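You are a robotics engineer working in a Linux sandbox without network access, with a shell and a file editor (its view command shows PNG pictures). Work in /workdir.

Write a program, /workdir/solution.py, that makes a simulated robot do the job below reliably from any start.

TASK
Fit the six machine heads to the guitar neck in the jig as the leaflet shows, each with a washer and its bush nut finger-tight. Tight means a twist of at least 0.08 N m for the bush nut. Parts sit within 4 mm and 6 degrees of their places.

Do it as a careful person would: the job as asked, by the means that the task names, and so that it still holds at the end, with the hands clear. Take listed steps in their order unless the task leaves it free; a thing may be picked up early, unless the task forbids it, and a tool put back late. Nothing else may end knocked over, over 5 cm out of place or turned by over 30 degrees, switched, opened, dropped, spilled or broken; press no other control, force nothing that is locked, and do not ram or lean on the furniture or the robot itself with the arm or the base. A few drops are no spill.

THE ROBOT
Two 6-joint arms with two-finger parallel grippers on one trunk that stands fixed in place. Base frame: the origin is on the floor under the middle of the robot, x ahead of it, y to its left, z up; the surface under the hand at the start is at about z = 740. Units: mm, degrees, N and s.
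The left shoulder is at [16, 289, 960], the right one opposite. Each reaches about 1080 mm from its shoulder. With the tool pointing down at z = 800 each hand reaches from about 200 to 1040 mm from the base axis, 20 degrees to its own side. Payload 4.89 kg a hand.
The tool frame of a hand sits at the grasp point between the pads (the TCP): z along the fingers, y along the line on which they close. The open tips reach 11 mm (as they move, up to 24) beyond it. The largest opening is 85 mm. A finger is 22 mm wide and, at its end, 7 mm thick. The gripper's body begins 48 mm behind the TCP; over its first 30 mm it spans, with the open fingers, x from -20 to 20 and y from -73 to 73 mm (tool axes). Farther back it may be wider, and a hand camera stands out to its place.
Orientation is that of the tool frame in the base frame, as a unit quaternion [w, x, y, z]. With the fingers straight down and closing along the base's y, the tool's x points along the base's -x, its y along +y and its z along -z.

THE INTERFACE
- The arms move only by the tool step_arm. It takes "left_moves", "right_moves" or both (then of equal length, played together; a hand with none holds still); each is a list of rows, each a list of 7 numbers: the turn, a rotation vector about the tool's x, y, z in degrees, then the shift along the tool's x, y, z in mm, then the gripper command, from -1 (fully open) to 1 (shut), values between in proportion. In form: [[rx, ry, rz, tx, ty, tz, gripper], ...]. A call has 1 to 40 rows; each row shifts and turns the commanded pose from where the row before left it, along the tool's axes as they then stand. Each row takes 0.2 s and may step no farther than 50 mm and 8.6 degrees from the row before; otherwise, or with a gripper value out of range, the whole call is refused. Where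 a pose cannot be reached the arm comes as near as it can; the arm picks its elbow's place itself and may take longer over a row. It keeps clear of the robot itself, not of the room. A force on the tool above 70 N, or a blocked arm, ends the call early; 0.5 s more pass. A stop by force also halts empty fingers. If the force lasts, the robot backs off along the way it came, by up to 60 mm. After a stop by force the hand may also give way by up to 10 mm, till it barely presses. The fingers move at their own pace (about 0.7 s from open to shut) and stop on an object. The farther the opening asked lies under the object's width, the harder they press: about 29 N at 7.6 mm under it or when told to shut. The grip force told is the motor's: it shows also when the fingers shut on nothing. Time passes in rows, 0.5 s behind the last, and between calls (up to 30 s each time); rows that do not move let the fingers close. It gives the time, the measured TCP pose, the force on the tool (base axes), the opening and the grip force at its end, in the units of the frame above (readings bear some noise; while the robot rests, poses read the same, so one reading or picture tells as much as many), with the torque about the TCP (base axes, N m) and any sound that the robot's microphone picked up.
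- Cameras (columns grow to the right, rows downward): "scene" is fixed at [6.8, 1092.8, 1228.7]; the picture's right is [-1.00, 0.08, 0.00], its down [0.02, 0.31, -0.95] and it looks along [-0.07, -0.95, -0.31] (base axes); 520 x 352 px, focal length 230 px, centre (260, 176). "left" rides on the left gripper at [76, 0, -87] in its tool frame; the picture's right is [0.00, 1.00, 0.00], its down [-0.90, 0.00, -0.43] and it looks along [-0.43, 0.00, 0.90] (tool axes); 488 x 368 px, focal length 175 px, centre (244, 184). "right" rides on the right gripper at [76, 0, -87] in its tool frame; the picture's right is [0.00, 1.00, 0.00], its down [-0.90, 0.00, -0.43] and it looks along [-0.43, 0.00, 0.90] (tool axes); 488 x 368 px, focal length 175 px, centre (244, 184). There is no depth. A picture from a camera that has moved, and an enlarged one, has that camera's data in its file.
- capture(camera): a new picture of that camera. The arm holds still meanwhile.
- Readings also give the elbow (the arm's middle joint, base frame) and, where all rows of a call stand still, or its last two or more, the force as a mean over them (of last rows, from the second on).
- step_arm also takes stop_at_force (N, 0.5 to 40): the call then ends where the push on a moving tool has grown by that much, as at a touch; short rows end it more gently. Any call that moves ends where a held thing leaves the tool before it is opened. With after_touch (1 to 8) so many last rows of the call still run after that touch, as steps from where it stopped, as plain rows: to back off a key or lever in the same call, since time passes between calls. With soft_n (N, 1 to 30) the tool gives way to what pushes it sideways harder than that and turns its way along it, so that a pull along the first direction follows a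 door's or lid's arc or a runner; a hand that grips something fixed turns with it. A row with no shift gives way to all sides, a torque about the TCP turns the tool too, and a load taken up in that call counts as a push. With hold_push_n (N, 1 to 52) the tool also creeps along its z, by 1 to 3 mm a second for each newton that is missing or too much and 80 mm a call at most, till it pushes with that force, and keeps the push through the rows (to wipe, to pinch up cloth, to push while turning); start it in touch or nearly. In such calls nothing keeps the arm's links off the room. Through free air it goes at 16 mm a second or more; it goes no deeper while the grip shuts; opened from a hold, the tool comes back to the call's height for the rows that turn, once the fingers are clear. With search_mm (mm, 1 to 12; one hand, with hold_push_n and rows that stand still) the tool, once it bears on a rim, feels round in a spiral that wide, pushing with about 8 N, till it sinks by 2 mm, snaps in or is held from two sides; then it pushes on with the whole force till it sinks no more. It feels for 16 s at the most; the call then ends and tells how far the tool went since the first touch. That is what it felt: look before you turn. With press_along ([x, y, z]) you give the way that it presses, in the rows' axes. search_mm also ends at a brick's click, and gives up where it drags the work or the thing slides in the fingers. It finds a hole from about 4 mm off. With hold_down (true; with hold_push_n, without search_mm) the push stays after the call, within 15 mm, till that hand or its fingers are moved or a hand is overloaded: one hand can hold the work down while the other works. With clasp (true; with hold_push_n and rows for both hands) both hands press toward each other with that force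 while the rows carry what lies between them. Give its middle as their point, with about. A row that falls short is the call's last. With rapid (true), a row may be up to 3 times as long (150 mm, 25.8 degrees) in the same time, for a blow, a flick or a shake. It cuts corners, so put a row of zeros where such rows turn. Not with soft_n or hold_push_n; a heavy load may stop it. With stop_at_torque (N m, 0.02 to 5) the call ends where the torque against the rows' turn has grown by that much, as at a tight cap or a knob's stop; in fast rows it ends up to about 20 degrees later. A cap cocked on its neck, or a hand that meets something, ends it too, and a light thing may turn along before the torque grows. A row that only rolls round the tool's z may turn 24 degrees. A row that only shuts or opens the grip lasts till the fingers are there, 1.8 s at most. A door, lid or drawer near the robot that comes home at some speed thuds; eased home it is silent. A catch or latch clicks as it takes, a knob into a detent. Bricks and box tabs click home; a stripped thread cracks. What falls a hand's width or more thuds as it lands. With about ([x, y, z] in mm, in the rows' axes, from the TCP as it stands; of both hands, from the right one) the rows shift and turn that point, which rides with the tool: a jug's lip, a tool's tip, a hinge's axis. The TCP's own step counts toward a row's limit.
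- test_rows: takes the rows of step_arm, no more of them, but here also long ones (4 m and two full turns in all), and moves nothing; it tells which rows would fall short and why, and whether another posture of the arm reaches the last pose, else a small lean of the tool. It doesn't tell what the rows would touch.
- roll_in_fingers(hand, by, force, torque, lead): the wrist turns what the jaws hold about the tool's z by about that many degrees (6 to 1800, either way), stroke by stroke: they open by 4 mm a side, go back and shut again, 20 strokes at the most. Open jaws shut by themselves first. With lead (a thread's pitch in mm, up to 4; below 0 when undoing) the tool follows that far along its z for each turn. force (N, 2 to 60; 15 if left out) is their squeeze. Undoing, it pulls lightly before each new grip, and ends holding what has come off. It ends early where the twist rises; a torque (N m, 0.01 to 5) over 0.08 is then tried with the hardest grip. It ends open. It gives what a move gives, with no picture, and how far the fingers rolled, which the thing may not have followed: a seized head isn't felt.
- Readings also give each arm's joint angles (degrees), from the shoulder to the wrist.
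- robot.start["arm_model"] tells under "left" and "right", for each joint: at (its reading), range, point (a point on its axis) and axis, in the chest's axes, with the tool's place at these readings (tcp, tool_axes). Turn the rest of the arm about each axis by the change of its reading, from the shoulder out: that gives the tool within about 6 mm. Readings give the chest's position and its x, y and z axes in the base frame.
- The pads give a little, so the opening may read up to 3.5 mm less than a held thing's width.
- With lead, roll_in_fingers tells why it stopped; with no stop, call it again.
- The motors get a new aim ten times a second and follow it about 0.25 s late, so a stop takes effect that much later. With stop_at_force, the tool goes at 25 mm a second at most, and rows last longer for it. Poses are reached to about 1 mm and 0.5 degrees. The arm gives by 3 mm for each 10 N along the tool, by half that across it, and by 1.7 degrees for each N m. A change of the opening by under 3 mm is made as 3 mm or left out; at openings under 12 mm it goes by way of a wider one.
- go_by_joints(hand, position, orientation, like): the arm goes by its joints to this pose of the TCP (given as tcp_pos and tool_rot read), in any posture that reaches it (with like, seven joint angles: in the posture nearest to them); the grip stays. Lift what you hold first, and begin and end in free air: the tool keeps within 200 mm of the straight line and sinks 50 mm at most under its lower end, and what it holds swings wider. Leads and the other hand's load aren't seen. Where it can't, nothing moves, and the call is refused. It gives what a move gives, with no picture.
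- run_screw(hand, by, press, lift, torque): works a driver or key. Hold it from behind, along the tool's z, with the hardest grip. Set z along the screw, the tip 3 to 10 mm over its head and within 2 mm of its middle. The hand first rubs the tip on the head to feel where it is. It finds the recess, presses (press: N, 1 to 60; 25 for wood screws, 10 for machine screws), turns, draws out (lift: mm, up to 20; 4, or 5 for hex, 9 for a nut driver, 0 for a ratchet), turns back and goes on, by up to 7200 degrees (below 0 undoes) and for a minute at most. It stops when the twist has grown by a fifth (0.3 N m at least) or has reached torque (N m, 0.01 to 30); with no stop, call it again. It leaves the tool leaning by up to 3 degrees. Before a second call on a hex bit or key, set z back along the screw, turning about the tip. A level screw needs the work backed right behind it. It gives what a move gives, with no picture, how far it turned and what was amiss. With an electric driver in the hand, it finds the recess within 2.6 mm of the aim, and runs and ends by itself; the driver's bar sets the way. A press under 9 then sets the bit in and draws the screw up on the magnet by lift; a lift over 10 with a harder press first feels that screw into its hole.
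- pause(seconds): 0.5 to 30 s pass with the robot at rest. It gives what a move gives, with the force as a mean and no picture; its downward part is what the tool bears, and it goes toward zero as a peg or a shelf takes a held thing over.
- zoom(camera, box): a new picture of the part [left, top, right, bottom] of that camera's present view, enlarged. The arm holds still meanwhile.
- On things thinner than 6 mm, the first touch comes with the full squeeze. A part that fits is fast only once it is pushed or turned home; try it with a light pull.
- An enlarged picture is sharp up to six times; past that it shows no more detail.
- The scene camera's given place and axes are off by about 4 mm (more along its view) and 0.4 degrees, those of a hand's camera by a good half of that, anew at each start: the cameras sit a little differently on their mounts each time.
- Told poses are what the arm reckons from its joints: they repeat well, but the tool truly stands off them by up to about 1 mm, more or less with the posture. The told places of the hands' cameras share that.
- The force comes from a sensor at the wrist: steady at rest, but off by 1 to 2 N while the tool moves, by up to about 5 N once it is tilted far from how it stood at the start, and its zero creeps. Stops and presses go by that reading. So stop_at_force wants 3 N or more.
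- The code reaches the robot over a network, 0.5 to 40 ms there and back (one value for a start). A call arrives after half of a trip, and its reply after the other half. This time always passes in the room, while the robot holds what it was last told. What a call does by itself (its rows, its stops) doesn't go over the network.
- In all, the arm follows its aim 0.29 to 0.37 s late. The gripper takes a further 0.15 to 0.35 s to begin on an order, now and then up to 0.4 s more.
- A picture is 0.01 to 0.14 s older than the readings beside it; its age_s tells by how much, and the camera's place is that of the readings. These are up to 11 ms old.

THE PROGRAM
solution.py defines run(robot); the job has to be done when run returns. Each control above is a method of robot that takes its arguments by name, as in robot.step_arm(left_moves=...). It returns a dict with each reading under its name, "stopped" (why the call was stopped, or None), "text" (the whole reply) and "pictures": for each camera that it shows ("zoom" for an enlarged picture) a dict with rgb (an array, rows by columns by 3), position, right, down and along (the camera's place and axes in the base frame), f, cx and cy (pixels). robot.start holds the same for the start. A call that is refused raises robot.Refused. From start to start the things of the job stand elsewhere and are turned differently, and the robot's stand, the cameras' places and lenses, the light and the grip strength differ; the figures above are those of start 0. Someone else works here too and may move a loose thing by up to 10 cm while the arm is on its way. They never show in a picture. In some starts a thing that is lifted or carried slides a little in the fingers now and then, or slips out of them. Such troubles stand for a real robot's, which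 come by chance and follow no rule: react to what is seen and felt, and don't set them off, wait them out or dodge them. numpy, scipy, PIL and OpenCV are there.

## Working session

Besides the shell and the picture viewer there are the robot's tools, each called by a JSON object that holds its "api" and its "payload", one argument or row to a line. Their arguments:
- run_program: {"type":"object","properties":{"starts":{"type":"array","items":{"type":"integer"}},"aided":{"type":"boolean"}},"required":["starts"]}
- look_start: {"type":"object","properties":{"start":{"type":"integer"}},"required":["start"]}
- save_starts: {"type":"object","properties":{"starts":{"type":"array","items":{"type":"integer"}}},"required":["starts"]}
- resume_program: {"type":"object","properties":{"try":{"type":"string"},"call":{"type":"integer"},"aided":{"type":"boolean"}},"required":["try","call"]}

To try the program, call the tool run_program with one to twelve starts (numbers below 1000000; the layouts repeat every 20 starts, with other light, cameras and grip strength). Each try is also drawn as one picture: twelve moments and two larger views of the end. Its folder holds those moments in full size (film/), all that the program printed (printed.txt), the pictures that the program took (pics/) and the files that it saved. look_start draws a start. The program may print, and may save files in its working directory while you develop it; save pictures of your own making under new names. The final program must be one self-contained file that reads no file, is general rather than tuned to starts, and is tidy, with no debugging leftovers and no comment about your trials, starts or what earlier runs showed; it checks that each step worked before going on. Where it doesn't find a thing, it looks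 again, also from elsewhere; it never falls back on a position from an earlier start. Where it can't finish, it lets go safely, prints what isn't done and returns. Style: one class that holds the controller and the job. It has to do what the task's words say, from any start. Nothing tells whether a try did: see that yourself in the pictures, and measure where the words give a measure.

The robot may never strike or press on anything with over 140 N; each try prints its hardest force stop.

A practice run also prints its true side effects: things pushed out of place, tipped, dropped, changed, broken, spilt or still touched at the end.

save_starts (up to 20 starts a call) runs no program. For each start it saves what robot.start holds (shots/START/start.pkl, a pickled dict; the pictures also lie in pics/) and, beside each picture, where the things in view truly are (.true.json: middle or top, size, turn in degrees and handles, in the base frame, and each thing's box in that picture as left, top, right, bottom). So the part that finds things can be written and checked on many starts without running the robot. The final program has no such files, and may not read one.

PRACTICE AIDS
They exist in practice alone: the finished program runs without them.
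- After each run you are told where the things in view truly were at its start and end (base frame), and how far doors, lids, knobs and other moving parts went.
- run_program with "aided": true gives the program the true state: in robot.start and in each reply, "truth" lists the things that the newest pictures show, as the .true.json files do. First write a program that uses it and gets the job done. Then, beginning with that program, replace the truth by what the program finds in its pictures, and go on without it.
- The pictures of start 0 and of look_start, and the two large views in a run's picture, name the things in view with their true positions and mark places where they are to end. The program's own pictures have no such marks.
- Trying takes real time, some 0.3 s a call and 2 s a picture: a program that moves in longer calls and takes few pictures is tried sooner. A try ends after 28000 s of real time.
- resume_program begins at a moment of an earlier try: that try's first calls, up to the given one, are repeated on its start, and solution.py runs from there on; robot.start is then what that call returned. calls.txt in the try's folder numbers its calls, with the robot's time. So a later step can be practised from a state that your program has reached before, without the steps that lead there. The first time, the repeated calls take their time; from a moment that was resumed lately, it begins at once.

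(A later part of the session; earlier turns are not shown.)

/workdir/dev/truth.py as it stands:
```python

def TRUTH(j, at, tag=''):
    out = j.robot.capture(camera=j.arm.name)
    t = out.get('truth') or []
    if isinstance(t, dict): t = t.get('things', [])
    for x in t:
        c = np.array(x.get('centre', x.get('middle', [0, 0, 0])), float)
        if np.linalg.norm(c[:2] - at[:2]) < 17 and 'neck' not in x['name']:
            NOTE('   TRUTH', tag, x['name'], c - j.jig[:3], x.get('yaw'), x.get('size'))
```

```bash
cd /workdir && ls && wc -l src/*.py dev/*.py && cat mk.sh && cat src/a_core.py
```

```text
dev
mk.sh
pics
runs
shots
solution.py
src
start0
tmp
  203 src/a_core.py
   59 src/b_heads.py
   81 src/c_rings.py
   37 src/d_neck.py
  691 src/n_class.py
   19 dev/e1.py
   32 dev/e2.py
   42 dev/e3.py
   14 dev/e4.py
    2 dev/full.py
   40 dev/hook.py
   65 dev/lib.py
    6 dev/m1.py
   20 dev/m2.py
   25 dev/m3.py
   43 dev/m4.py
   28 dev/m5.py
   16 dev/m6.py
   22 dev/m7.py
   23 dev/m7a.py
   13 dev/m8.py
   13 dev/m9.py
   22 dev/off.py
    6 dev/sheet.py
    9 dev/truth.py
   54 dev/vis.py
 1585 total
#!/bin/bash
cd /workdir; cat src/[a-x]_*.py dev/hook.py dev/truth.py $1 > solution.py; python3 -c "import ast;ast.parse(open('solution.py').read())"; date
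"""Fits six machine heads to a guitar neck in its jig, in the leaflet's order:
heads into the nests, the neck over their posts, the washers, the bush nuts.

Lengths are mm and angles degrees. A part's pose is [x, y, z, yaw, pitch, roll].
"""
from types import SimpleNamespace

import cv2
import numpy as np
from scipy import ndimage
from scipy.spatial.transform import Rotation

# The hand.
DOWN = np.diag([-1.0, 1.0, -1.0])
CAMERA_PLACE = np.array([75.7, 0.0, -86.3])
CAMERA_AXES = np.array([[0.0, -0.9028, -0.43], [1.0, 0.0, 0.0], [0.0, -0.43, 0.9028]])
TIP = 24.4                  # the nearly shut fingertips, beyond the TCP
OPENING = 85.0
STILL = [0.0] * 6
REACH = 885.0               # from an arm's upright axis, with the fingers down near the bench
WRIST = 162.0               # the wrist's turn either way

# The jig, from the middle of its nests; the neck's holes lie on the same grid.
BENCH = 740.0
JIG_HEIGHT = 12.0
GRID = np.array([[x, y, 0.0] for x in (26.0, -26.0) for y in (43.0, 0.0, -43.0)])

# A machine head, from the foot of its post's axis.
HEAD_HEIGHT = 38.0
KEY = np.array([-29.85, 6.0, 6.5])


def turn(yaw, pitch=0.0, roll=0.0):
    return Rotation.from_euler("ZYX", [yaw, pitch, roll], degrees=True).as_matrix()


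def wrap(angle, period=360.0):
    return (angle + period / 2) % period - period / 2


def placed(pose, points):
    """Points of a part, in the base frame."""
    return np.asarray(points, float) @ turn(*pose[3:6]).T + pose[:3]


def solve(residual, start, pull, scales):
    """Robust least squares; pull holds each unknown toward its starting value."""
    x = np.array(start, float)
    hold = np.asarray(pull, float) ** 2 + 1e-6
    for scale in scales:
        r = residual(x)
        slope = np.column_stack([(residual(x + 1e-3 * e) - r) / 1e-3 for e in np.eye(len(x))])
        weighted = slope.T / (1 + (r / scale) ** 2) ** 2
        x -= np.linalg.solve(weighted @ slope + np.diag(hold), weighted @ r + hold * (x - start))
    return x


# Pictures. A view has rgb, its camera's place and axes, f and the principal point.

def remounted(view, mount):
    """The view with its camera shifted and turned by the mount's error."""
    tilt = Rotation.from_rotvec(mount[3:], degrees=True).as_matrix()
    return SimpleNamespace(**{**vars(view), "place": view.told_place + view.told_axes @ mount[:3],
                              "axes": view.told_axes @ tilt})


def project(view, points):
    q = (np.asarray(points, float) - view.place) @ view.axes
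    return view.f * q[..., :2] / np.maximum(q[..., 2:], 1.0) + view.centre


def rays(view, pixels):
    q = (pixels - view.centre) / view.f
    return np.column_stack([q, np.ones(len(q))]) @ view.axes.T


def sample(view, image, points):
    """The image's values where it shows these points; NaN beyond its border."""
    uv = project(view, points).astype(np.float32)
    if uv.ndim == 2:
        return sample(view, image, np.asarray(points)[None])[0]
    return cv2.remap(image, uv[..., 0], uv[..., 1], cv2.INTER_LINEAR, borderValue=[np.nan] * 4)


def plan(view, image, middle, half, step):
    """The image as a map of the level plane through middle, and each cell's point."""
    xs, ys = (middle[i] + np.arange(-half[i], half[i], step) for i in (0, 1))
    cells = np.stack([*np.meshgrid(xs, ys, indexing="ij"), np.full((len(xs), len(ys)), middle[2])], -1)
    return sample(view, image, cells), cells


def best_matches(image, cells, pattern, half, yaws, count=1, apart=20.0):
    """Where a map looks most like pattern(x, y), which is NaN where it doesn't matter."""
    step = cells[1, 0, 0] - cells[0, 0, 0]
    known = np.isfinite(image)
    if not known.any():
        return []
    image = np.where(known, image, np.median(image[known])).astype(np.float32)
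    top, top_yaw = np.full(image.shape, -1.0), np.zeros(image.shape)
    n = np.ceil(np.array(half) / step).astype(int)
    gx, gy = np.mgrid[-n[0]:n[0] + 1, -n[1]:n[1] + 1] * step
    floor = (0.15 * image.std()) ** 2
    for yaw in yaws:
        c, s = np.cos(np.radians(yaw)), np.sin(np.radians(yaw))
        shape = pattern(c * gx + s * gy, c * gy - s * gx)
        used = np.isfinite(shape)
        shape = np.where(used, (shape - np.nanmean(shape)) / np.nanstd(shape), 0.0)
        mean, square, cross = (cv2.filter2D(a, -1, (k / used.sum()).astype(np.float32))
                               for a, k in ((image, used), (image ** 2, used), (image, shape)))
        score = cross / np.sqrt(np.maximum(square - mean ** 2, 0) + floor + 1e-12)
        top_yaw[score > top] = yaw
        top = np.maximum(top, score)
    top[~known] = -1
    found = []
    for _ in range(count):
        at = np.unravel_index(top.argmax(), top.shape)
        found.append((top[at], np.r_[cells[at], top_yaw[at], 0.0, 0.0]))
        top[np.linalg.norm(cells - cells[at], axis=-1) < apart] = -1
    return found


# Outlines. A row is [x, y, outward x, outward y, z if that side faces the camera, z if not].

def circle(radius, heights=(0.0, 0.0), count=48, at=(0.0, 0.0), hollow=False):
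    a = np.linspace(0, 2 * np.pi, count, endpoint=False)
    out = np.column_stack([np.cos(a), np.sin(a)])
    return np.column_stack([radius * out + at[:2], -out if hollow else out, np.tile(heights, (count, 1))])


def rectangle(half, heights, at=(0.0, 0.0), hollow=False, count=8):
    rows = []
    for nx, ny in ((1, 0), (-1, 0), (0, 1), (0, -1)):
        for t in np.linspace(-0.8, 0.8, count):
            sign = -1 if hollow else 1
            rows.append([at[0] + half[0] * (nx or t), at[1] + half[1] * (ny or t), sign * nx, sign * ny, *heights])
    return np.array(rows)


def rounded(half, radius, at, count=64):
    a = (np.arange(count) + 0.5) * 2 * np.pi / count
    points = np.column_stack([np.cos(a), np.sin(a)]) * half
    core = np.clip(points, radius - np.array(half), np.array(half) - radius)
    out = (points - core) / np.linalg.norm(points - core, axis=1, keepdims=True)
    return np.column_stack([core + radius * out + at[:2], out, np.full((count, 2), at[2])])


def trace(view, image, outline, pose, reach):
    """Finds, across each outline point, where the image falls most steeply outward."""
    eye = (view.place - pose[:3]) @ turn(*pose[3:])
    facing = ((eye[:2] - outline[:, :2]) * outline[:, 2:4]).sum(1) > 0
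    points = np.column_stack([outline[:, :2], np.where(facing, outline[:, 4], outline[:, 5])])
    normals = np.column_stack([outline[:, 2:4], np.zeros(len(outline))])
    step = np.linalg.norm(eye) / view.f / 2
    n = int(reach / step) + 3
    offsets = np.arange(-n, n + 1) * step
    profile = sample(view, image, placed(pose, points[:, None] + offsets[:, None] * normals[:, None]))
    fall = np.nan_to_num(-ndimage.gaussian_filter1d(profile, 1.6, axis=1, order=1, mode="nearest"))
    peak = fall[:, 1:-1].argmax(1) + 1
    before, most, after = (fall[np.arange(len(fall)), peak + i] for i in (-1, 0, 1))
    good = (most >= before) & (most >= after) & (most > max(1e-9, 0.2 * np.percentile(most, 75)))
    shift = offsets[peak] + step * 0.5 * (before - after) / np.minimum(before - 2 * most + after, -1e-12)
    pixels = project(view, placed(pose, points + shift[:, None] * normals))
    return points[good], normals[good], pixels[good]


def gaps(view, edges, pose):
    """How far the traced edges lie outside the outline of a part at this pose."""
    points, normals, pixels = edges
    axes = turn(*pose[3:6])
    eye, way = (view.place - pose[:3]) @ axes, rays(view, pixels) @ axes
    hits = eye + way * ((points[:, 2] - eye[2]) / way[:, 2])[:, None]
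    return ((hits - points) * normals).sum(1)


def fit(view, image, outline, pose, reaches, pull):
    """The pose that lays the outline on the picture's edges, and the share of it that is met."""
    first, pose = np.array(pose, float), np.array(pose, float)
    for reach in reaches:
        edges = trace(view, image, outline, pose, reach)
        if len(edges[0]) < 8:
            return first, 0.0
        pose = solve(lambda p: gaps(view, edges, p), pose, pull, (reach, reach / 2, reach / 4))
    slack = max(0.3, 0.8 * np.linalg.norm(view.place - pose[:3]) / view.f)
    return pose, np.sum(np.abs(gaps(view, edges, pose)) < slack) / len(outline)


def blueness(rgb):
    return (rgb[..., 2] - rgb[..., 0]) / (rgb[..., 2] + rgb[..., 0] + 20)


def nests_pattern(x, y):
    x, y = np.abs(np.abs(x) - 26), np.abs(y - 43 * np.clip(np.round(y / 43), -1, 1))
    edge = np.maximum(x - 14.4, y - 16.4)
    return np.where(edge < 8, (edge < 0) & (edge > -4), np.nan)


NESTS = np.vstack([rectangle((14.4, 16.4), (1, 3), at) for at in GRID]
                  + [rectangle((10.4, 12.4), (1, 2), at, hollow=True) for at in GRID])
KEY_OUTLINE = rounded((6.75, 9.0), 5.3, KEY)
KEY_OUTLINE = KEY_OUTLINE[(KEY_OUTLINE[:, 2] < 0) | (np.abs(KEY_OUTLINE[:, 1] - KEY[1]) > 3)]
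FIXED = 1e3
LEVEL = (0, 0, 0.05, 0, FIXED, FIXED)
FLAT = (0, 0, FIXED, 0, FIXED, FIXED)
```

```bash
cd /workdir && cat src/b_heads.py src/c_rings.py src/d_neck.py
```

```text
def creaminess(rgb):
    red, green, blue = np.moveaxis(rgb, -1, 0)
    return (red + green - 2 * blue) / (red + green + 2 * blue + 20)


def key_pattern(x, y):
    edge = (np.abs(x / 6.7) ** 3 + np.abs(y / 9.0) ** 3) ** (1 / 3)
    return np.where(edge < 1.5, edge < 1, np.nan)


def edge_field(flat, blur=1.0):
    """Each cell's edge direction as a complex number of twice its angle; near 1 in size on a clear edge."""
    flat = np.log(np.maximum(flat, 0) + 20)
    gx, gy = (np.nan_to_num(blur * ndimage.gaussian_filter(flat, (blur, blur, 0), order)) for order in ((1, 0, 0), (0, 1, 0)))
    return ((gx + 1j * gy) ** 2).mean(-1) / ((gx ** 2 + gy ** 2).mean(-1) + 0.02 ** 2)


def body_evidence(view, pose):
    """How plainly the picture shows the sides of a head's shaft and body."""
    step = max(0.5, 0.6 * np.linalg.norm(view.place - pose[:3]) / view.f)
    x, y = np.mgrid[-30:18:step, -20:20:step]
    along = edge_field(sample(view, view.rgb, placed(pose, np.stack([x, y, np.full_like(x, KEY[2])], -1)))).real
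    shaft = [-along[(np.abs(x + 17.5) < 4.5) & (np.abs(y - side) < 1.5)].mean() for side in (3.3, 8.7)]
    sides = [-along[(np.abs(x) < 7) & (np.abs(y - side) < 2)].mean() for side in (-12, 12)]
    ends = [along[(np.abs(y + 4) < 5) & (np.abs(x - end) < 2)].mean() for end in (-10, 10)]
    return float(np.mean(shaft + shaft + sides + ends))


def heads_in(view, middle, half, count):
    """Poses of the upright machine heads on the level surface round middle."""
    level = np.r_[middle[:2], middle[2] + KEY[2]]
    step = max(0.7, (view.place[2] - level[2]) / view.f)
    rgb, cells = plan(view, cv2.GaussianBlur(view.rgb, (0, 0), 0.8), level, half, step)
    cream = creaminess(rgb)
    bright = rgb[..., 1] / np.nanmedian(rgb[..., 1])
    likeness = np.clip(cream + 0.1 * (bright - 1), 0, 0.1) * np.clip((0.24 - cream) / 0.1, 0, 1)
    found = []
    for score, key in best_matches(likeness, cells, key_pattern, (14, 14), range(0, 180, 15), count):
        if score < 0.5:
            break
        pose, met = fit_key(view, np.r_[key[:3] - turn(key[3]) @ KEY, key[3:]], (2.5, 1.5, 1.0), FLAT)
        if met < 0.6:
            continue
        ways = [np.r_[placed(pose, KEY) - turn(yaw) @ KEY, yaw, 0, 0]
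                for yaw in pose[3] + np.r_[-12:13:4, 168:193:4]]
        evidence = [body_evidence(view, way) for way in ways]
        if max(evidence) > 0.25: NOTE("key", ways[np.argmax(evidence)][:4], score, met, max(evidence))
        if score + max(evidence) > 1.12 and max(evidence) > 0.28:
            found.append(ways[np.argmax(evidence)])
    return found


def fit_key(view, pose, reaches, pull):
    """Fits a head by its key, turning about the key's middle."""
    outline = KEY_OUTLINE - [*KEY[:2], 0, 0, KEY[2], KEY[2]]
    key, met = fit(view, view.rgb[..., 1], outline, np.r_[placed(pose, KEY), pose[3:]], reaches, pull)
    return np.r_[placed(key, -KEY), key[3:]], met


def roundness(view, middle, half, step, radii):
    """A map of how well circles of these radii, round each cell, follow the picture's edges."""
    flat, cells = plan(view, view.rgb, middle, np.add(half, max(radii) + 1), step)
    n = int(max(radii) / step) + 2
    x, y = np.mgrid[-n:n + 1, -n:n + 1] * step
    ring = sum(np.exp(-((np.hypot(x, y) - radius) / step) ** 2) / radius for radius in radii)
    field, kernel = edge_field(flat), ring / ring.sum() * np.exp(2j * np.arctan2(y, x))
    score = sum(cv2.filter2D(part(field).astype(np.float32), -1, part(kernel).astype(np.float32))
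                for part in (np.real, np.imag))
    return np.where(np.all(np.abs(cells - middle)[..., :2] <= half, -1), score, -1.0), cells


def best_place(view, outline, guess, half, step, angles=(0.0, 0.0, 0.0)):
    """The place near guess at which an outline best follows the picture's edges, and how well."""
    field = edge_field(view.rgb, max(1.0, 0.6 * step * view.f / np.linalg.norm(guess[:3] - view.place)))
    field = np.dstack([field.real, field.imag]).astype(np.float32)
    points = outline[:, [0, 1, 5]] @ turn(*angles).T
    along = np.column_stack([-outline[:, 3], outline[:, 2], np.zeros(len(outline))]) @ turn(*angles).T
    run = project(view, guess[:3] + points + 0.1 * along) - project(view, guess[:3] + points)
    angle = 2 * np.arctan2(run[:, 0], run[:, 1])
    wanted = -np.column_stack([np.cos(angle), np.sin(angle)])
    for half, step in ((half, step), (np.minimum(half, step), step / 4)):
        steps = [np.arange(-int(h / step + 0.01), int(h / step + 0.01) + 1) * step for h in half]
        places = guess[:3] + np.stack(np.meshgrid(*steps), -1).reshape(-1, 3)
        score = (np.nan_to_num(sample(view, field, places[:, None] + points)) * wanted).sum(-1).mean(-1)
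        guess = places[score.argmax()]
    return guess, score.max()


POST = np.vstack([circle(2.0, count=32), circle(3.0, (-1.0, -1.0), 32)])


def post_top(view, guess, reach):
    """The middle of a post's top near guess, and how round it looks."""
    return best_place(view, POST, guess, (reach, reach, 0), 0.2)


def hexagon(half, heights):
    """Flats face along y."""
    side = rectangle((half, half * np.tan(np.pi / 6)), heights)[:8]
    return np.vstack([np.column_stack([side[:, :2] @ spin, side[:, 2:4] @ spin, side[:, 4:]])
                      for spin in (turn(angle)[:2, :2] for angle in range(30, 360, 60))])


# The small parts, from the middle of their top faces.
WASHER = SimpleNamespace(name="washer", radii=(4.35, 7.5), tint=(-0.07, 0.13), width=15.0, height=1.2, bite=4.2, squeeze=12.0,
                         outline=np.vstack([circle(7.5, (-0.6, 0)), circle(4.35, (-0.6, 0), hollow=True)]))
NUT = SimpleNamespace(name="bush nut", radii=(3.1, 5.8), tint=(-1.0, -0.08), width=11.0, height=9.5, bite=4.2, squeeze=3.0,
                      outline=np.vstack([hexagon(5.5, (0, 0)), circle(3.1, count=24, hollow=True)]))
PEG_HEIGHT = 17.3
FACE = 24.8                 # the seated headstock's face, above the jig
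SEATED = 30.4               # a tight nut's top, above the jig
THREAD = 4.5                # its way down from the start of the thread
PITCH = 0.75
TWIST = 0.15                # N m, well over the 0.08 that counts as tight


def rings_in(view, kind, middle, half, count):
    """Places of the washers or nuts that lie level with middle."""
    step = max(0.3, 1.2 * (view.place[2] - middle[2]) / view.f)
    score, cells = roundness(view, middle, half, step, kind.radii)
    ring = circle(np.mean(kind.radii), count=16)[:, [0, 1, 4]]
    found = []
    for _ in range(count):
        at = np.unravel_index(score.argmax(), score.shape)
        if score[at] < 0.72:
            break
        tint = np.nanmedian(blueness(sample(view, view.rgb, cells[at] + ring)))
        if kind.tint[0] < tint < kind.tint[1]:
            found.append(np.r_[cells[at], 0.0, 0.0, 0.0])
        score[np.linalg.norm(cells - cells[at], axis=-1) < 10] = -1
    return found


def fit_ring(view, kind, pose, pull=FLAT):
    image = view.rgb[..., 1]
    fits = [fit(view, image, kind.outline, np.r_[pose[:3], pose[3] + swing, pose[4:]], (1.2, 0.8, 0.5), pull)
            for swing in ((0, -20, 20) if kind is NUT else (0,))]
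    return max(fits, key=lambda result: result[1])


# The neck, from the middle of its holes on the headstock's face; +y is toward its tip.
BOARD = 10.8                # the fingerboard, above that face
FRETS = -89.0 - 628.0 * (1 - 0.5 ** (np.arange(23) / 12))
DOTS = [(0.0, (FRETS[n - 1] + FRETS[n]) / 2) for n in (3, 5, 7, 9, 15, 17, 19, 21)]
BALANCE = np.array([0.0, -247.0, BOARD])
HEEL = np.array([0.0, -490.0, BOARD])
HOLES = np.vstack([circle(5.2, count=24, at=at, hollow=True) for at in GRID])
FINGERBOARD = np.vstack([circle(3.2, (BOARD, BOARD), 32, at) for at in DOTS]
                        + [rectangle((17.0, 1.1), (BOARD + 0.5, BOARD + 0.5), (0, y))[16:] for y in FRETS[1:]])


def holes_pattern(x, y):
    edge = np.hypot(np.abs(x) - 26, y - 43 * np.clip(np.round(y / 43), -1, 1))
    return np.where(edge < 10, edge > 5.2, np.nan)


def fingerboard_pattern(x, y):
    """The fingerboard round its balance point."""
    y = y + BALANCE[1]
    dots = np.min([np.hypot(x, y - at[1]) for at in DOTS], axis=0) < 3.5
    frets = np.min(np.abs(y[..., None] - FRETS), axis=-1) < 1.5
    return np.where((np.abs(x) < 17) & (np.abs(y - BALANCE[1]) < 140), 2 * dots + frets, np.nan)


def redness(rgb):
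    return rgb[..., 0] - rgb[..., 1]


def fit_fingerboard(view, pose, stretch, reaches):
    """Fits the neck by the frets and dots between two stations along it."""
    outline = FINGERBOARD[(FINGERBOARD[:, 1] > stretch[0]) & (FINGERBOARD[:, 1] < stretch[1])]
    middle = np.array([0.0, np.mean(stretch), BOARD])
    local, met = fit(view, view.rgb[..., 1], outline - [0, middle[1], 0, 0, BOARD, BOARD],
                     np.r_[placed(pose, middle), pose[3:]], reaches, (0, 0, 0.02, 0, FIXED, 0.05))
    return np.r_[placed(local, -middle), local[3:]], met
```

```bash
cd /workdir && sed -n 1,420p src/n_class.py
```

```text
class Mishap(Exception):
    """A step went wrong, but it may be tried again."""


class MachineHeadFitter:
    """One hand works at a time, whichever reaches better, while the other waits to its side."""

    def __init__(self, robot):
        self.robot = robot
        self.reply = robot.start
        self.left, self.right = (
            SimpleNamespace(name=name, side=side, axis=np.array([60.0, 420.0 * side]), opening=OPENING,
                            f=robot.start["pictures"][name]["f"],
                            size=np.array(robot.start["pictures"][name]["rgb"].shape[1::-1], float),
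                            mount=np.zeros(6), balance=np.ones(3), jig=None)
            for name, side in (("left", 1), ("right", -1)))
        self.arm = self.right
        self.loose_heads = []

    # Moving. Places are those of the fingertips; yaw 0 has the camera on the robot's side.

    def reading(self, name):
        return np.array(self.reply[f"{self.arm.name}_{name}"])

    def tool(self):
        axes = Rotation.from_quat(np.roll(self.reading("tool_rot"), -1)).as_matrix()
        return self.reading("tcp_pos") + TIP * axes[:, 2], axes

    def yaw(self):
        axes = self.tool()[1]
        return float(np.degrees(np.arctan2(-axes[0, 1], axes[1, 1])))

    def in_hand(self, point):
        tip, axes = self.tool()
        return axes.T @ (point[:3] - tip)

    def in_base(self, point):
        tip, axes = self.tool()
        return tip + axes @ point

    @staticmethod
    def distance(arm, point):
        return np.linalg.norm(point[:2] - arm.axis)

    def heading(self, tip):
        """The yaw at which the wrist is in the middle of its range."""
        x, y = tip[:2] - self.arm.axis
        return np.degrees(np.arctan2(y, x) + self.arm.side * np.arcsin(min(1.0, 127 / np.hypot(x, y))))

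    def step(self, rows, **options):
        """Plays rows of [turn, shift] with the present opening. False if a stop that was asked for ended them."""
        grip = 1 - 2 * self.arm.opening / OPENING
        for i in range(0, len(rows), 40):
            moves = [[*map(float, row), grip] for row in rows[i:i + 40]]
            self.reply = self.robot.step_arm(**{self.arm.name + "_moves": moves}, **options)
            stopped = self.reply["stopped"]
            if stopped and (not options or "left the tool" in stopped):
                raise Mishap(stopped)
            if stopped:
                return False
        return True

    def rows_through(self, poses):
        """Rows that pass through poses (tip, axes). The robot rounds each to 0.1, so the rest is carried on."""
        tip, axes = self.tool()
        tcp, rows = tip - TIP * axes[:, 2], []
        for next_tip, next_axes in poses:
            row = np.r_[Rotation.from_matrix(axes.T @ next_axes).as_rotvec(degrees=True),
                        axes.T @ (next_tip - TIP * next_axes[:, 2] - tcp)].round(1)
            tcp, axes = tcp + axes @ row[3:], axes @ Rotation.from_rotvec(row[:3], degrees=True).as_matrix()
            rows.append(row)
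        return rows

    def move(self, *stations, pace=40.0, rest=2, **options):
        """Goes through stations (tip, yaw) with the fingers straight down."""
        tip = self.tool()[0]
        yaw = self.heading(tip) + wrap(self.yaw() - self.heading(tip))
        poses = []
        for goal, goal_yaw in stations:
            goal = np.asarray(goal, float)
            goal_yaw = self.heading(goal) + wrap(goal_yaw - self.heading(goal))
            count = int(np.ceil(max(np.linalg.norm(goal - tip) / pace, abs(goal_yaw - yaw) / (pace / 5), 1e-3)))
            shares = (np.r_[np.arange(count) + 0.5, count] / count) if count > 1 else [1.0]
            poses += [(tip + share * (goal - tip), turn(yaw + share * (goal_yaw - yaw)) @ DOWN) for share in shares]
            tip, yaw = goal, goal_yaw
        return self.step(self.rows_through(poses) + [STILL] * rest, **options)

    def travel(self, tip, yaw, over=None, **options):
        """Goes up to the height over, across, and down to tip."""
        here, over = self.tool()[0], over or self.clear
        stations = [(np.r_[here[:2], over], self.yaw())] if here[2] < over - 2 else []
        if tip[2] < over - 2:
            stations.append((np.r_[tip[:2], over], yaw))
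        return self.move(*stations, (tip, yaw), **options)

    def shift(self, by, swing=0.0, pace=20.0, rest=0, **options):
        """A straight move, given in the base frame, and a turn about the upright."""
        tip, axes = self.tool()
        count = max(1, int(np.ceil(max(np.linalg.norm(by) / pace, abs(swing) / 6))))
        shares = np.arange(1, count + 1) / count
        poses = [(tip + np.multiply(by, share), turn(swing * share) @ axes) for share in shares]
        return self.step(self.rows_through(poses) + [STILL] * rest, **options)

    def align(self, point, goal, within=0.6, tries=3):
        """Nudges the hand, which moves by whole millimetres, until a point that rides with it is at goal."""
        for _ in range(tries):
            miss = goal - self.in_base(point)
            NOTE("align", miss)
            if np.abs(miss[:2]).max() < within and abs(miss[2]) < max(within, 0.7):
                return
            self.shift(miss.round())

    def trim(self, point, goal):
        """Takes up what is left under a millimetre by leaning the hand in steps of half a degree."""
        for _ in range(2):
            miss = self.in_hand(goal) - point
            lean = np.clip(np.round(2 * np.degrees([-miss[1], miss[0]]) / (TIP + point[2])) / 2, -2, 2)
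            NOTE("trim", miss, lean)
            if np.abs(miss[:2]).max() < 0.2:
                return
            self.step([[*lean, 0, 0, 0, 0]])

    def press(self, depth, force, pace=1.5):
        """Goes down until the push has grown by force. True if it did so within depth."""
        return not self.shift([0, 0, -depth], pace=pace, stop_at_force=force)

    def grip(self, opening):
        self.arm.opening = opening
        self.step([STILL])
        return self.reading("gripper_width")

    def let_go(self):
        """Sets down whatever the hand holds, opens it a little and lifts it clear."""
        try:
            if self.reading("gripper_force") > 5 and self.reading("gripper_width") > 0.6:
                self.press(max(1.0, self.tool()[0][2] - BENCH), 4, pace=3)
        except Mishap:
            pass
        self.grip(min(OPENING, self.reading("gripper_width") + 12))
        self.shift([0, 0, max(0.0, BENCH + 85 - self.tool()[0][2])])

    def attempt(self, action, *arguments):
        """The action's result, or None, with the hand empty and clear, after a mishap."""
        try:
            return action(*arguments)
        except Mishap as mishap:
            NOTE("MISHAP", action.__name__, mishap, self.tool()[0] - self.jig[:3], self.reading("gripper_width"))
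            self.look()
            self.let_go()
            return None

    def park(self):
        self.travel(np.array([430.0, 520.0 * self.arm.side, 990.0]), 0, BENCH + 120, rest=0)

    def use(self, arm):
        if arm is not self.arm:
            self.park()
            self.arm = arm

    # Seeing.

    def view_of(self, picture):
        u, _, vt = np.linalg.svd(np.column_stack([picture[name] for name in ("right", "down", "along")]))
        axes = u @ vt
        view = SimpleNamespace(rgb=(picture["rgb"] * self.arm.balance).astype(np.float32), f=picture["f"],
                               centre=np.array([picture["cx"], picture["cy"]]) - 0.5, told_axes=axes,
                               told_place=self.reading("tcp_pos") + axes @ CAMERA_AXES.T @ CAMERA_PLACE)
        return remounted(view, self.arm.mount)

    def look(self, point=None, span=None):
        """A picture from the hand's camera, enlarged to about span mm round point if that is given."""
        arm = self.arm
        if point is None:
            return self.view_of(self.robot.capture(camera=arm.name)["pictures"][arm.name])
        q = (self.in_hand(point) + [0, 0, TIP] - CAMERA_PLACE) @ CAMERA_AXES - arm.mount[:3]
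        half = arm.size / 2 * np.clip(span * arm.f / q[2] / arm.size[0], 1 / 6, 1)
        middle = np.clip(arm.f * q[:2] / q[2] + arm.size / 2, half, arm.size - half)
        box = [int(round(a)) for a in (*(middle - half), *(middle + half))]
        return self.view_of(self.robot.zoom(camera=arm.name, box=box)["pictures"]["zoom"])

    def hover(self, point, height, yaw, ahead):
        """Brings the camera over point, or so far behind it, with the fingertips at height."""
        tip = np.r_[point[:2], height] + turn(yaw) @ [CAMERA_PLACE[0] - ahead, 0, 0]
        limit = REACH - max(0.0, height - 850) / 4
        tip[:2] = self.arm.axis + (tip[:2] - self.arm.axis) * min(1.0, limit / self.distance(self.arm, tip))
        self.travel(tip, yaw, rest=3)

    def look_down(self, point, height, span, yaw=0.0, ahead=0.0):
        self.hover(point, height, yaw, ahead)
        return self.look(point, span)

    # Step 1 of the leaflet: the jig. Each hand finds it in its own reckoning.

    @property
    def jig(self):
        return self.arm.jig

    @property
    def bench(self):
        return self.jig[2] - JIG_HEIGHT

    @property
    def clear(self):
        """A height at which empty fingertips pass over everything in the work area."""
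        return self.jig[2] + 52

    def find_jig(self):
        """Finds the nests from high up and takes the bench's grey as the camera's neutral."""
        for spot in ((640, 40), (560, 200), (620, -200)):
            self.move(((*spot, 1010), 0))
            view = self.look()
            blue, cells = plan(view, blueness(view.rgb), (spot[0] - 20, spot[1], BENCH + JIG_HEIGHT), (220, 350), 2.0)
            score, jig = best_matches(blue, cells, nests_pattern, (65, 80), range(-20, 21, 5))[0]
            NOTE("jig", score, jig)
            if score > 0.48:
                bench = plan(view, view.rgb, placed(jig, (-115, -250, -JIG_HEIGHT)), (45, 200), 3.0)[0]
                grey = np.nanmedian(bench.reshape(-1, 3), axis=0)
                self.arm.balance = grey.mean() / grey
                self.arm.jig = fit(view, blueness(view.rgb), NESTS, jig, (4, 3, 2), FLAT)[0]
                return
        raise RuntimeError("the jig was not found")

    def trace_nests(self, view):
        blue = blueness(cv2.GaussianBlur(view.rgb, (0, 0), 0.6))
        flat, cells = plan(view, blue, self.jig[:3] + [0, 0, 2], (75, 90), 1.0)
        guess = best_matches(flat, cells, nests_pattern, (60, 75), [self.jig[3]])[0][1]
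        pose, met = fit(view, blue, NESTS, guess, (4, 4, 3, 2, 1), (0, 0, 0, 0, 3, 3))
        NOTE("nests", pose, met)
        return trace(view, blue, NESTS, pose, 0.8), met

    def calibrate(self):
        """Feels the jig's height, then gets the camera's mount and the jig's pose from several sides."""
        heading = self.heading(self.jig)
        self.arm.opening = 14.0
        self.travel(placed(self.jig, (0, -130, 10)), heading - 90 * self.arm.side)
        if not self.press(20, 4):
            raise RuntimeError("the jig's top was not felt")
        self.jig[2] = self.tool()[0][2]
        self.arm.opening = OPENING
        shots = []
        for swing, ahead, aside, height in ((-90, 40, 35, 52), (-90, 10, -45, 62), (0, 30, 0, 52),
                                            (90, 40, -45, 52), (90, 10, 35, 62)):
            yaw = heading + swing * self.arm.side
            spot = self.jig[:3] + turn(heading) @ [aside, 0, 0]
            self.hover(spot, self.jig[2] + height, yaw, ahead)
            view = self.look(self.jig, 185)
            edges, met = self.trace_nests(view)
            if met > 0.6:
                shots.append((view, edges))
        if len(shots) < 4:
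            raise RuntimeError("the nests were not seen well enough")

        def residual(x):
            return np.concatenate([gaps(remounted(view, x[:6]), edges, x[6:]) for view, edges in shots])

        x = solve(residual, np.r_[np.zeros(6), self.jig], [0.2] * 3 + [3] * 3 + list(FLAT), (30, 10, 3, 1, 0.5, 0.4))
        NOTE("mount", x, np.median(np.abs(residual(x))))
        if np.median(np.abs(residual(x))) > 0.4:
            raise RuntimeError("the views of the nests disagree")
        self.arm.mount, self.arm.jig = x[:6], x[6:]

    def set_up(self):
        for arm in (self.left, self.right):
            self.use(arm)
            self.find_jig()
            self.calibrate()

    # Step 2: the machine heads.

    def nest(self, index):
        """A head's pose in its nest: the key points outward."""
        return np.r_[placed(self.jig, GRID[index]), self.jig[3] + (180 if GRID[index, 0] > 0 else 0), 0, 0]

    def survey_heads(self, wanted):
        """Looks along the bench until so many loose heads are seen."""
        self.use(self.right)
        self.arm.opening = OPENING
        for x, y in ((-130, -260), (-130, -520), (-90, 120), (40, -260)):
            spot = placed(self.jig, (x, y, -JIG_HEIGHT))
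            view = self.look_down(spot, spot[2] + 150, 520)
            for head in heads_in(view, spot, (190, 270), 24):
                in_nests = np.all(np.abs(head[:2] - self.jig[:2]) < (45, 65))
                if not in_nests and all(np.linalg.norm(head[:2] - other[:2]) > 20 for other in self.loose_heads):
                    self.loose_heads.append(head)
            if len(self.loose_heads) >= wanted:
                return

    def grasp_twist(self, *poses):
        """The least turn of a head in the hand that keeps the wrist in range at these poses."""
        return min(range(-45, 46, 3), key=lambda twist: abs(twist) + 100 * sum(
            max(0, abs(wrap(pose[3] - twist - self.heading(pose))) - WRIST) for pose in poses))

    def pick_head(self, head, nest):
        """Takes a head by its post, key toward the camera. Its pose as gripped, or None."""
        self.arm.opening = 24.0
        for _ in range(3):
            yaw = head[3] - self.grasp_twist(head, nest)
            self.travel(head[:3] + [0, 0, HEAD_HEIGHT + 14], yaw)
            view = self.look(placed(head, KEY / 2), 105)
            seen = heads_in(view, placed(head, KEY * [1, 1, 0]), (35, 35), 2)
            if not seen:
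                return None
            nearest = min(seen, key=lambda pose: np.linalg.norm(pose[:2] - head[:2]))
            before, head = head, fit_key(view, nearest, (1.0, 0.8), FLAT)[0]
            if np.linalg.norm(head[:2] - before[:2]) < 6 and abs(wrap(head[3] - before[3])) < 10:
                break
        else:
            return None
        above = self.tool()[0][2]
        self.move((np.r_[head[:2], above - 8], yaw), (head[:3] + [0, 0, 18], yaw), pace=12, rest=0)
        self.align(np.zeros(3), head[:3] + [0, 0, 18], within=0.9)
        width = self.grip(0.0)
        NOTE("gripped head", head, width)
        if not 2.0 < width < 7.5:
            self.grip(24.0)
            return None
        tip, axes = self.tool()
        head[:3] -= axes[:, 1] * (axes[:, 1] @ (head[:3] - tip))
        return head

    def seat_head(self, head, nest):
        """Carries the gripped head to its nest and sets it in. True if it then stands there."""
        foot, twist = self.in_hand(head), wrap(head[3] - self.yaw())
        self.travel(nest[:3] + [0, 0, foot[2] + 7], nest[3] - twist, self.jig[2] + HEAD_HEIGHT + 8 + foot[2])
        NOTE("carried", self.reading("gripper_width"))
        guess = np.r_[self.in_base(foot), self.yaw() + twist, 0, 0]
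        view = self.look(placed(guess, KEY / 2 + [0, 0, 6]), 75)
        head, met = fit_key(view, guess, (3, 1.5, 0.8), FLAT)
        NOTE("in hand", head - guess, met)
        foot = self.in_hand(head) * [1, 0, 1]
        key = placed(head, KEY) - self.in_base(foot)
        twist = wrap(np.degrees(np.arctan2(key[1], key[0]) - np.arctan2(KEY[1], KEY[0])) - self.yaw())
        aim = placed(nest, (-0.4, 0, 4))
        self.move((aim - self.in_base(foot) + self.tool()[0], nest[3] - twist), rest=0)
        self.align(foot, aim)
        self.step([STILL] * 4, hold_push_n=5)
        NOTE("seated", (self.in_base(foot) - nest[:3]) @ turn(nest[3]), wrap(self.yaw() + twist - nest[3]), self.reading("ft_force"))
        if self.in_base(foot)[2] > nest[2] + 0.7:
            self.step([[0, 0, 0, x, y, 0] for x, y in ((1, 0), (0, 1), (0, -1), (0, -1), (0, 1), (-1, 0))], hold_push_n=5)
            NOTE("rubbed", (self.in_base(foot) - nest[:3]) @ turn(nest[3]), self.reading("ft_force"))
        self.grip(20.0)
        self.shift([0, 0, self.clear - self.tool()[0][2]], rest=2)
        view = self.look(placed(nest, KEY / 2 + [0, 0, 6]), 90)
        seen, met = fit_key(view, nest, (3, 1.5, 0.8), FLAT)
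        top = (post_top(view, nest[:3] + [0, 0, HEAD_HEIGHT], 6)[0] - nest[:3]) @ turn(nest[3])
        foot = (seen[:3] - nest[:3]) @ turn(nest[3])
        NOTE("check", foot, wrap(seen[3] - nest[3]), met, top)
        if met > 0.7 and all(-2.0 < at[0] < 0.8 and abs(at[1]) < 1.1 for at in (top, foot)):
            return True
        if met > 0.7:
            self.loose_heads.insert(0, seen)
        return False

    def fit_heads(self):
        empty = list(range(6))
        for _ in range(16):
            if not empty:
                return
            if not self.loose_heads:
                self.survey_heads(len(empty))
                if not self.loose_heads:
                    break
            far = [i for i in empty if self.distance(self.right, self.nest(i)) > REACH]
            if far or any(self.distance(self.right, head) > REACH for head in self.loose_heads):
                self.use(self.left)
                self.loose_heads.sort(key=lambda pose: self.distance(self.left, pose))
            else:
                self.use(self.right)
            head = self.loose_heads.pop(0)
            index = min(far or empty, key=lambda i: (np.linalg.norm(self.nest(i)[:2] - head[:2]) > 20,
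                                                     abs(wrap(self.nest(i)[3] - head[3]))))
            head = self.attempt(self.pick_head, head, self.nest(index))
            if head is not None and self.attempt(self.seat_head, head, self.nest(index)):
                empty.remove(index)
        if empty:
            raise RuntimeError(f"{len(empty)} machine heads are not in their nests")

    # Step 3: the neck.

    def find_neck(self):
        """The neck's pose from its frets and dots."""
        for x, y in ((130, -250), (60, -120), (130, -380)):
            spot = placed(self.jig, (x, y, 38))
            view = self.look_down(spot, spot[2] + 140, 560, ahead=70)
            flat, cells = plan(view, np.log(view.rgb[..., 1] + 20), spot, (220, 300), 1.5)
            score, middle = best_matches(flat, cells, fingerboard_pattern, (60, 145), range(-16, 17))[0]
            NOTE("neck", score, middle)
            if score > 0.4:
                neck = np.r_[placed(middle, -BALANCE), middle[3:]]
                return fit_fingerboard(view, neck, (-400, -120), (3, 2, 1.5))[0]
        raise RuntimeError("the neck was not found")

    def see_fingerboard(self, neck):
        """The neck's pose from the stretch round the hand."""
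        view = self.look(placed(neck, BALANCE - [0, 45, 0]), 190)
        seen, met = fit_fingerboard(view, neck, (BALANCE[1] - 100, BALANCE[1] + 20), (5, 3, 2, 1, 0.8))
        NOTE("fingerboard", seen - self.jig, "moved", seen - neck, met, "heel", placed(seen, HEEL) - placed(self.jig, HEEL), self.reading("ft_force"), self.reading("torque"))
        if met < 0.6:
            raise Mishap("the fingerboard is not where it was expected")
        return seen

    def carried(self, pose, before):
        """Where a part is that has ridden with the hand since the tool stood at before."""
        tip, axes = self.tool()
        swing = axes @ before[1].T
        angles = Rotation.from_matrix(swing @ turn(*pose[3:])).as_euler("ZYX", degrees=True)
        return np.r_[tip + swing @ (pose[:3] - before[0]), angles]

    def pick_neck(self, neck):
        """Grips the neck at its balance point. Its pose."""
        self.arm.opening = 66.0
        self.travel(placed(neck, BALANCE) + [0, 0, 10], neck[3] + 90, self.clear + 10, rest=3)
        neck = self.see_fingerboard(neck)
        grasp = placed(neck, BALANCE) - [0, 0, 23]
        self.move((grasp + [0, 0, 25], neck[3] + 90), (grasp, neck[3] + 90), pace=12, rest=0)
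        self.align(np.zeros(3), grasp)
        if not 42 < self.grip(0.0) < 52:
            raise Mishap("the neck was not gripped")
```

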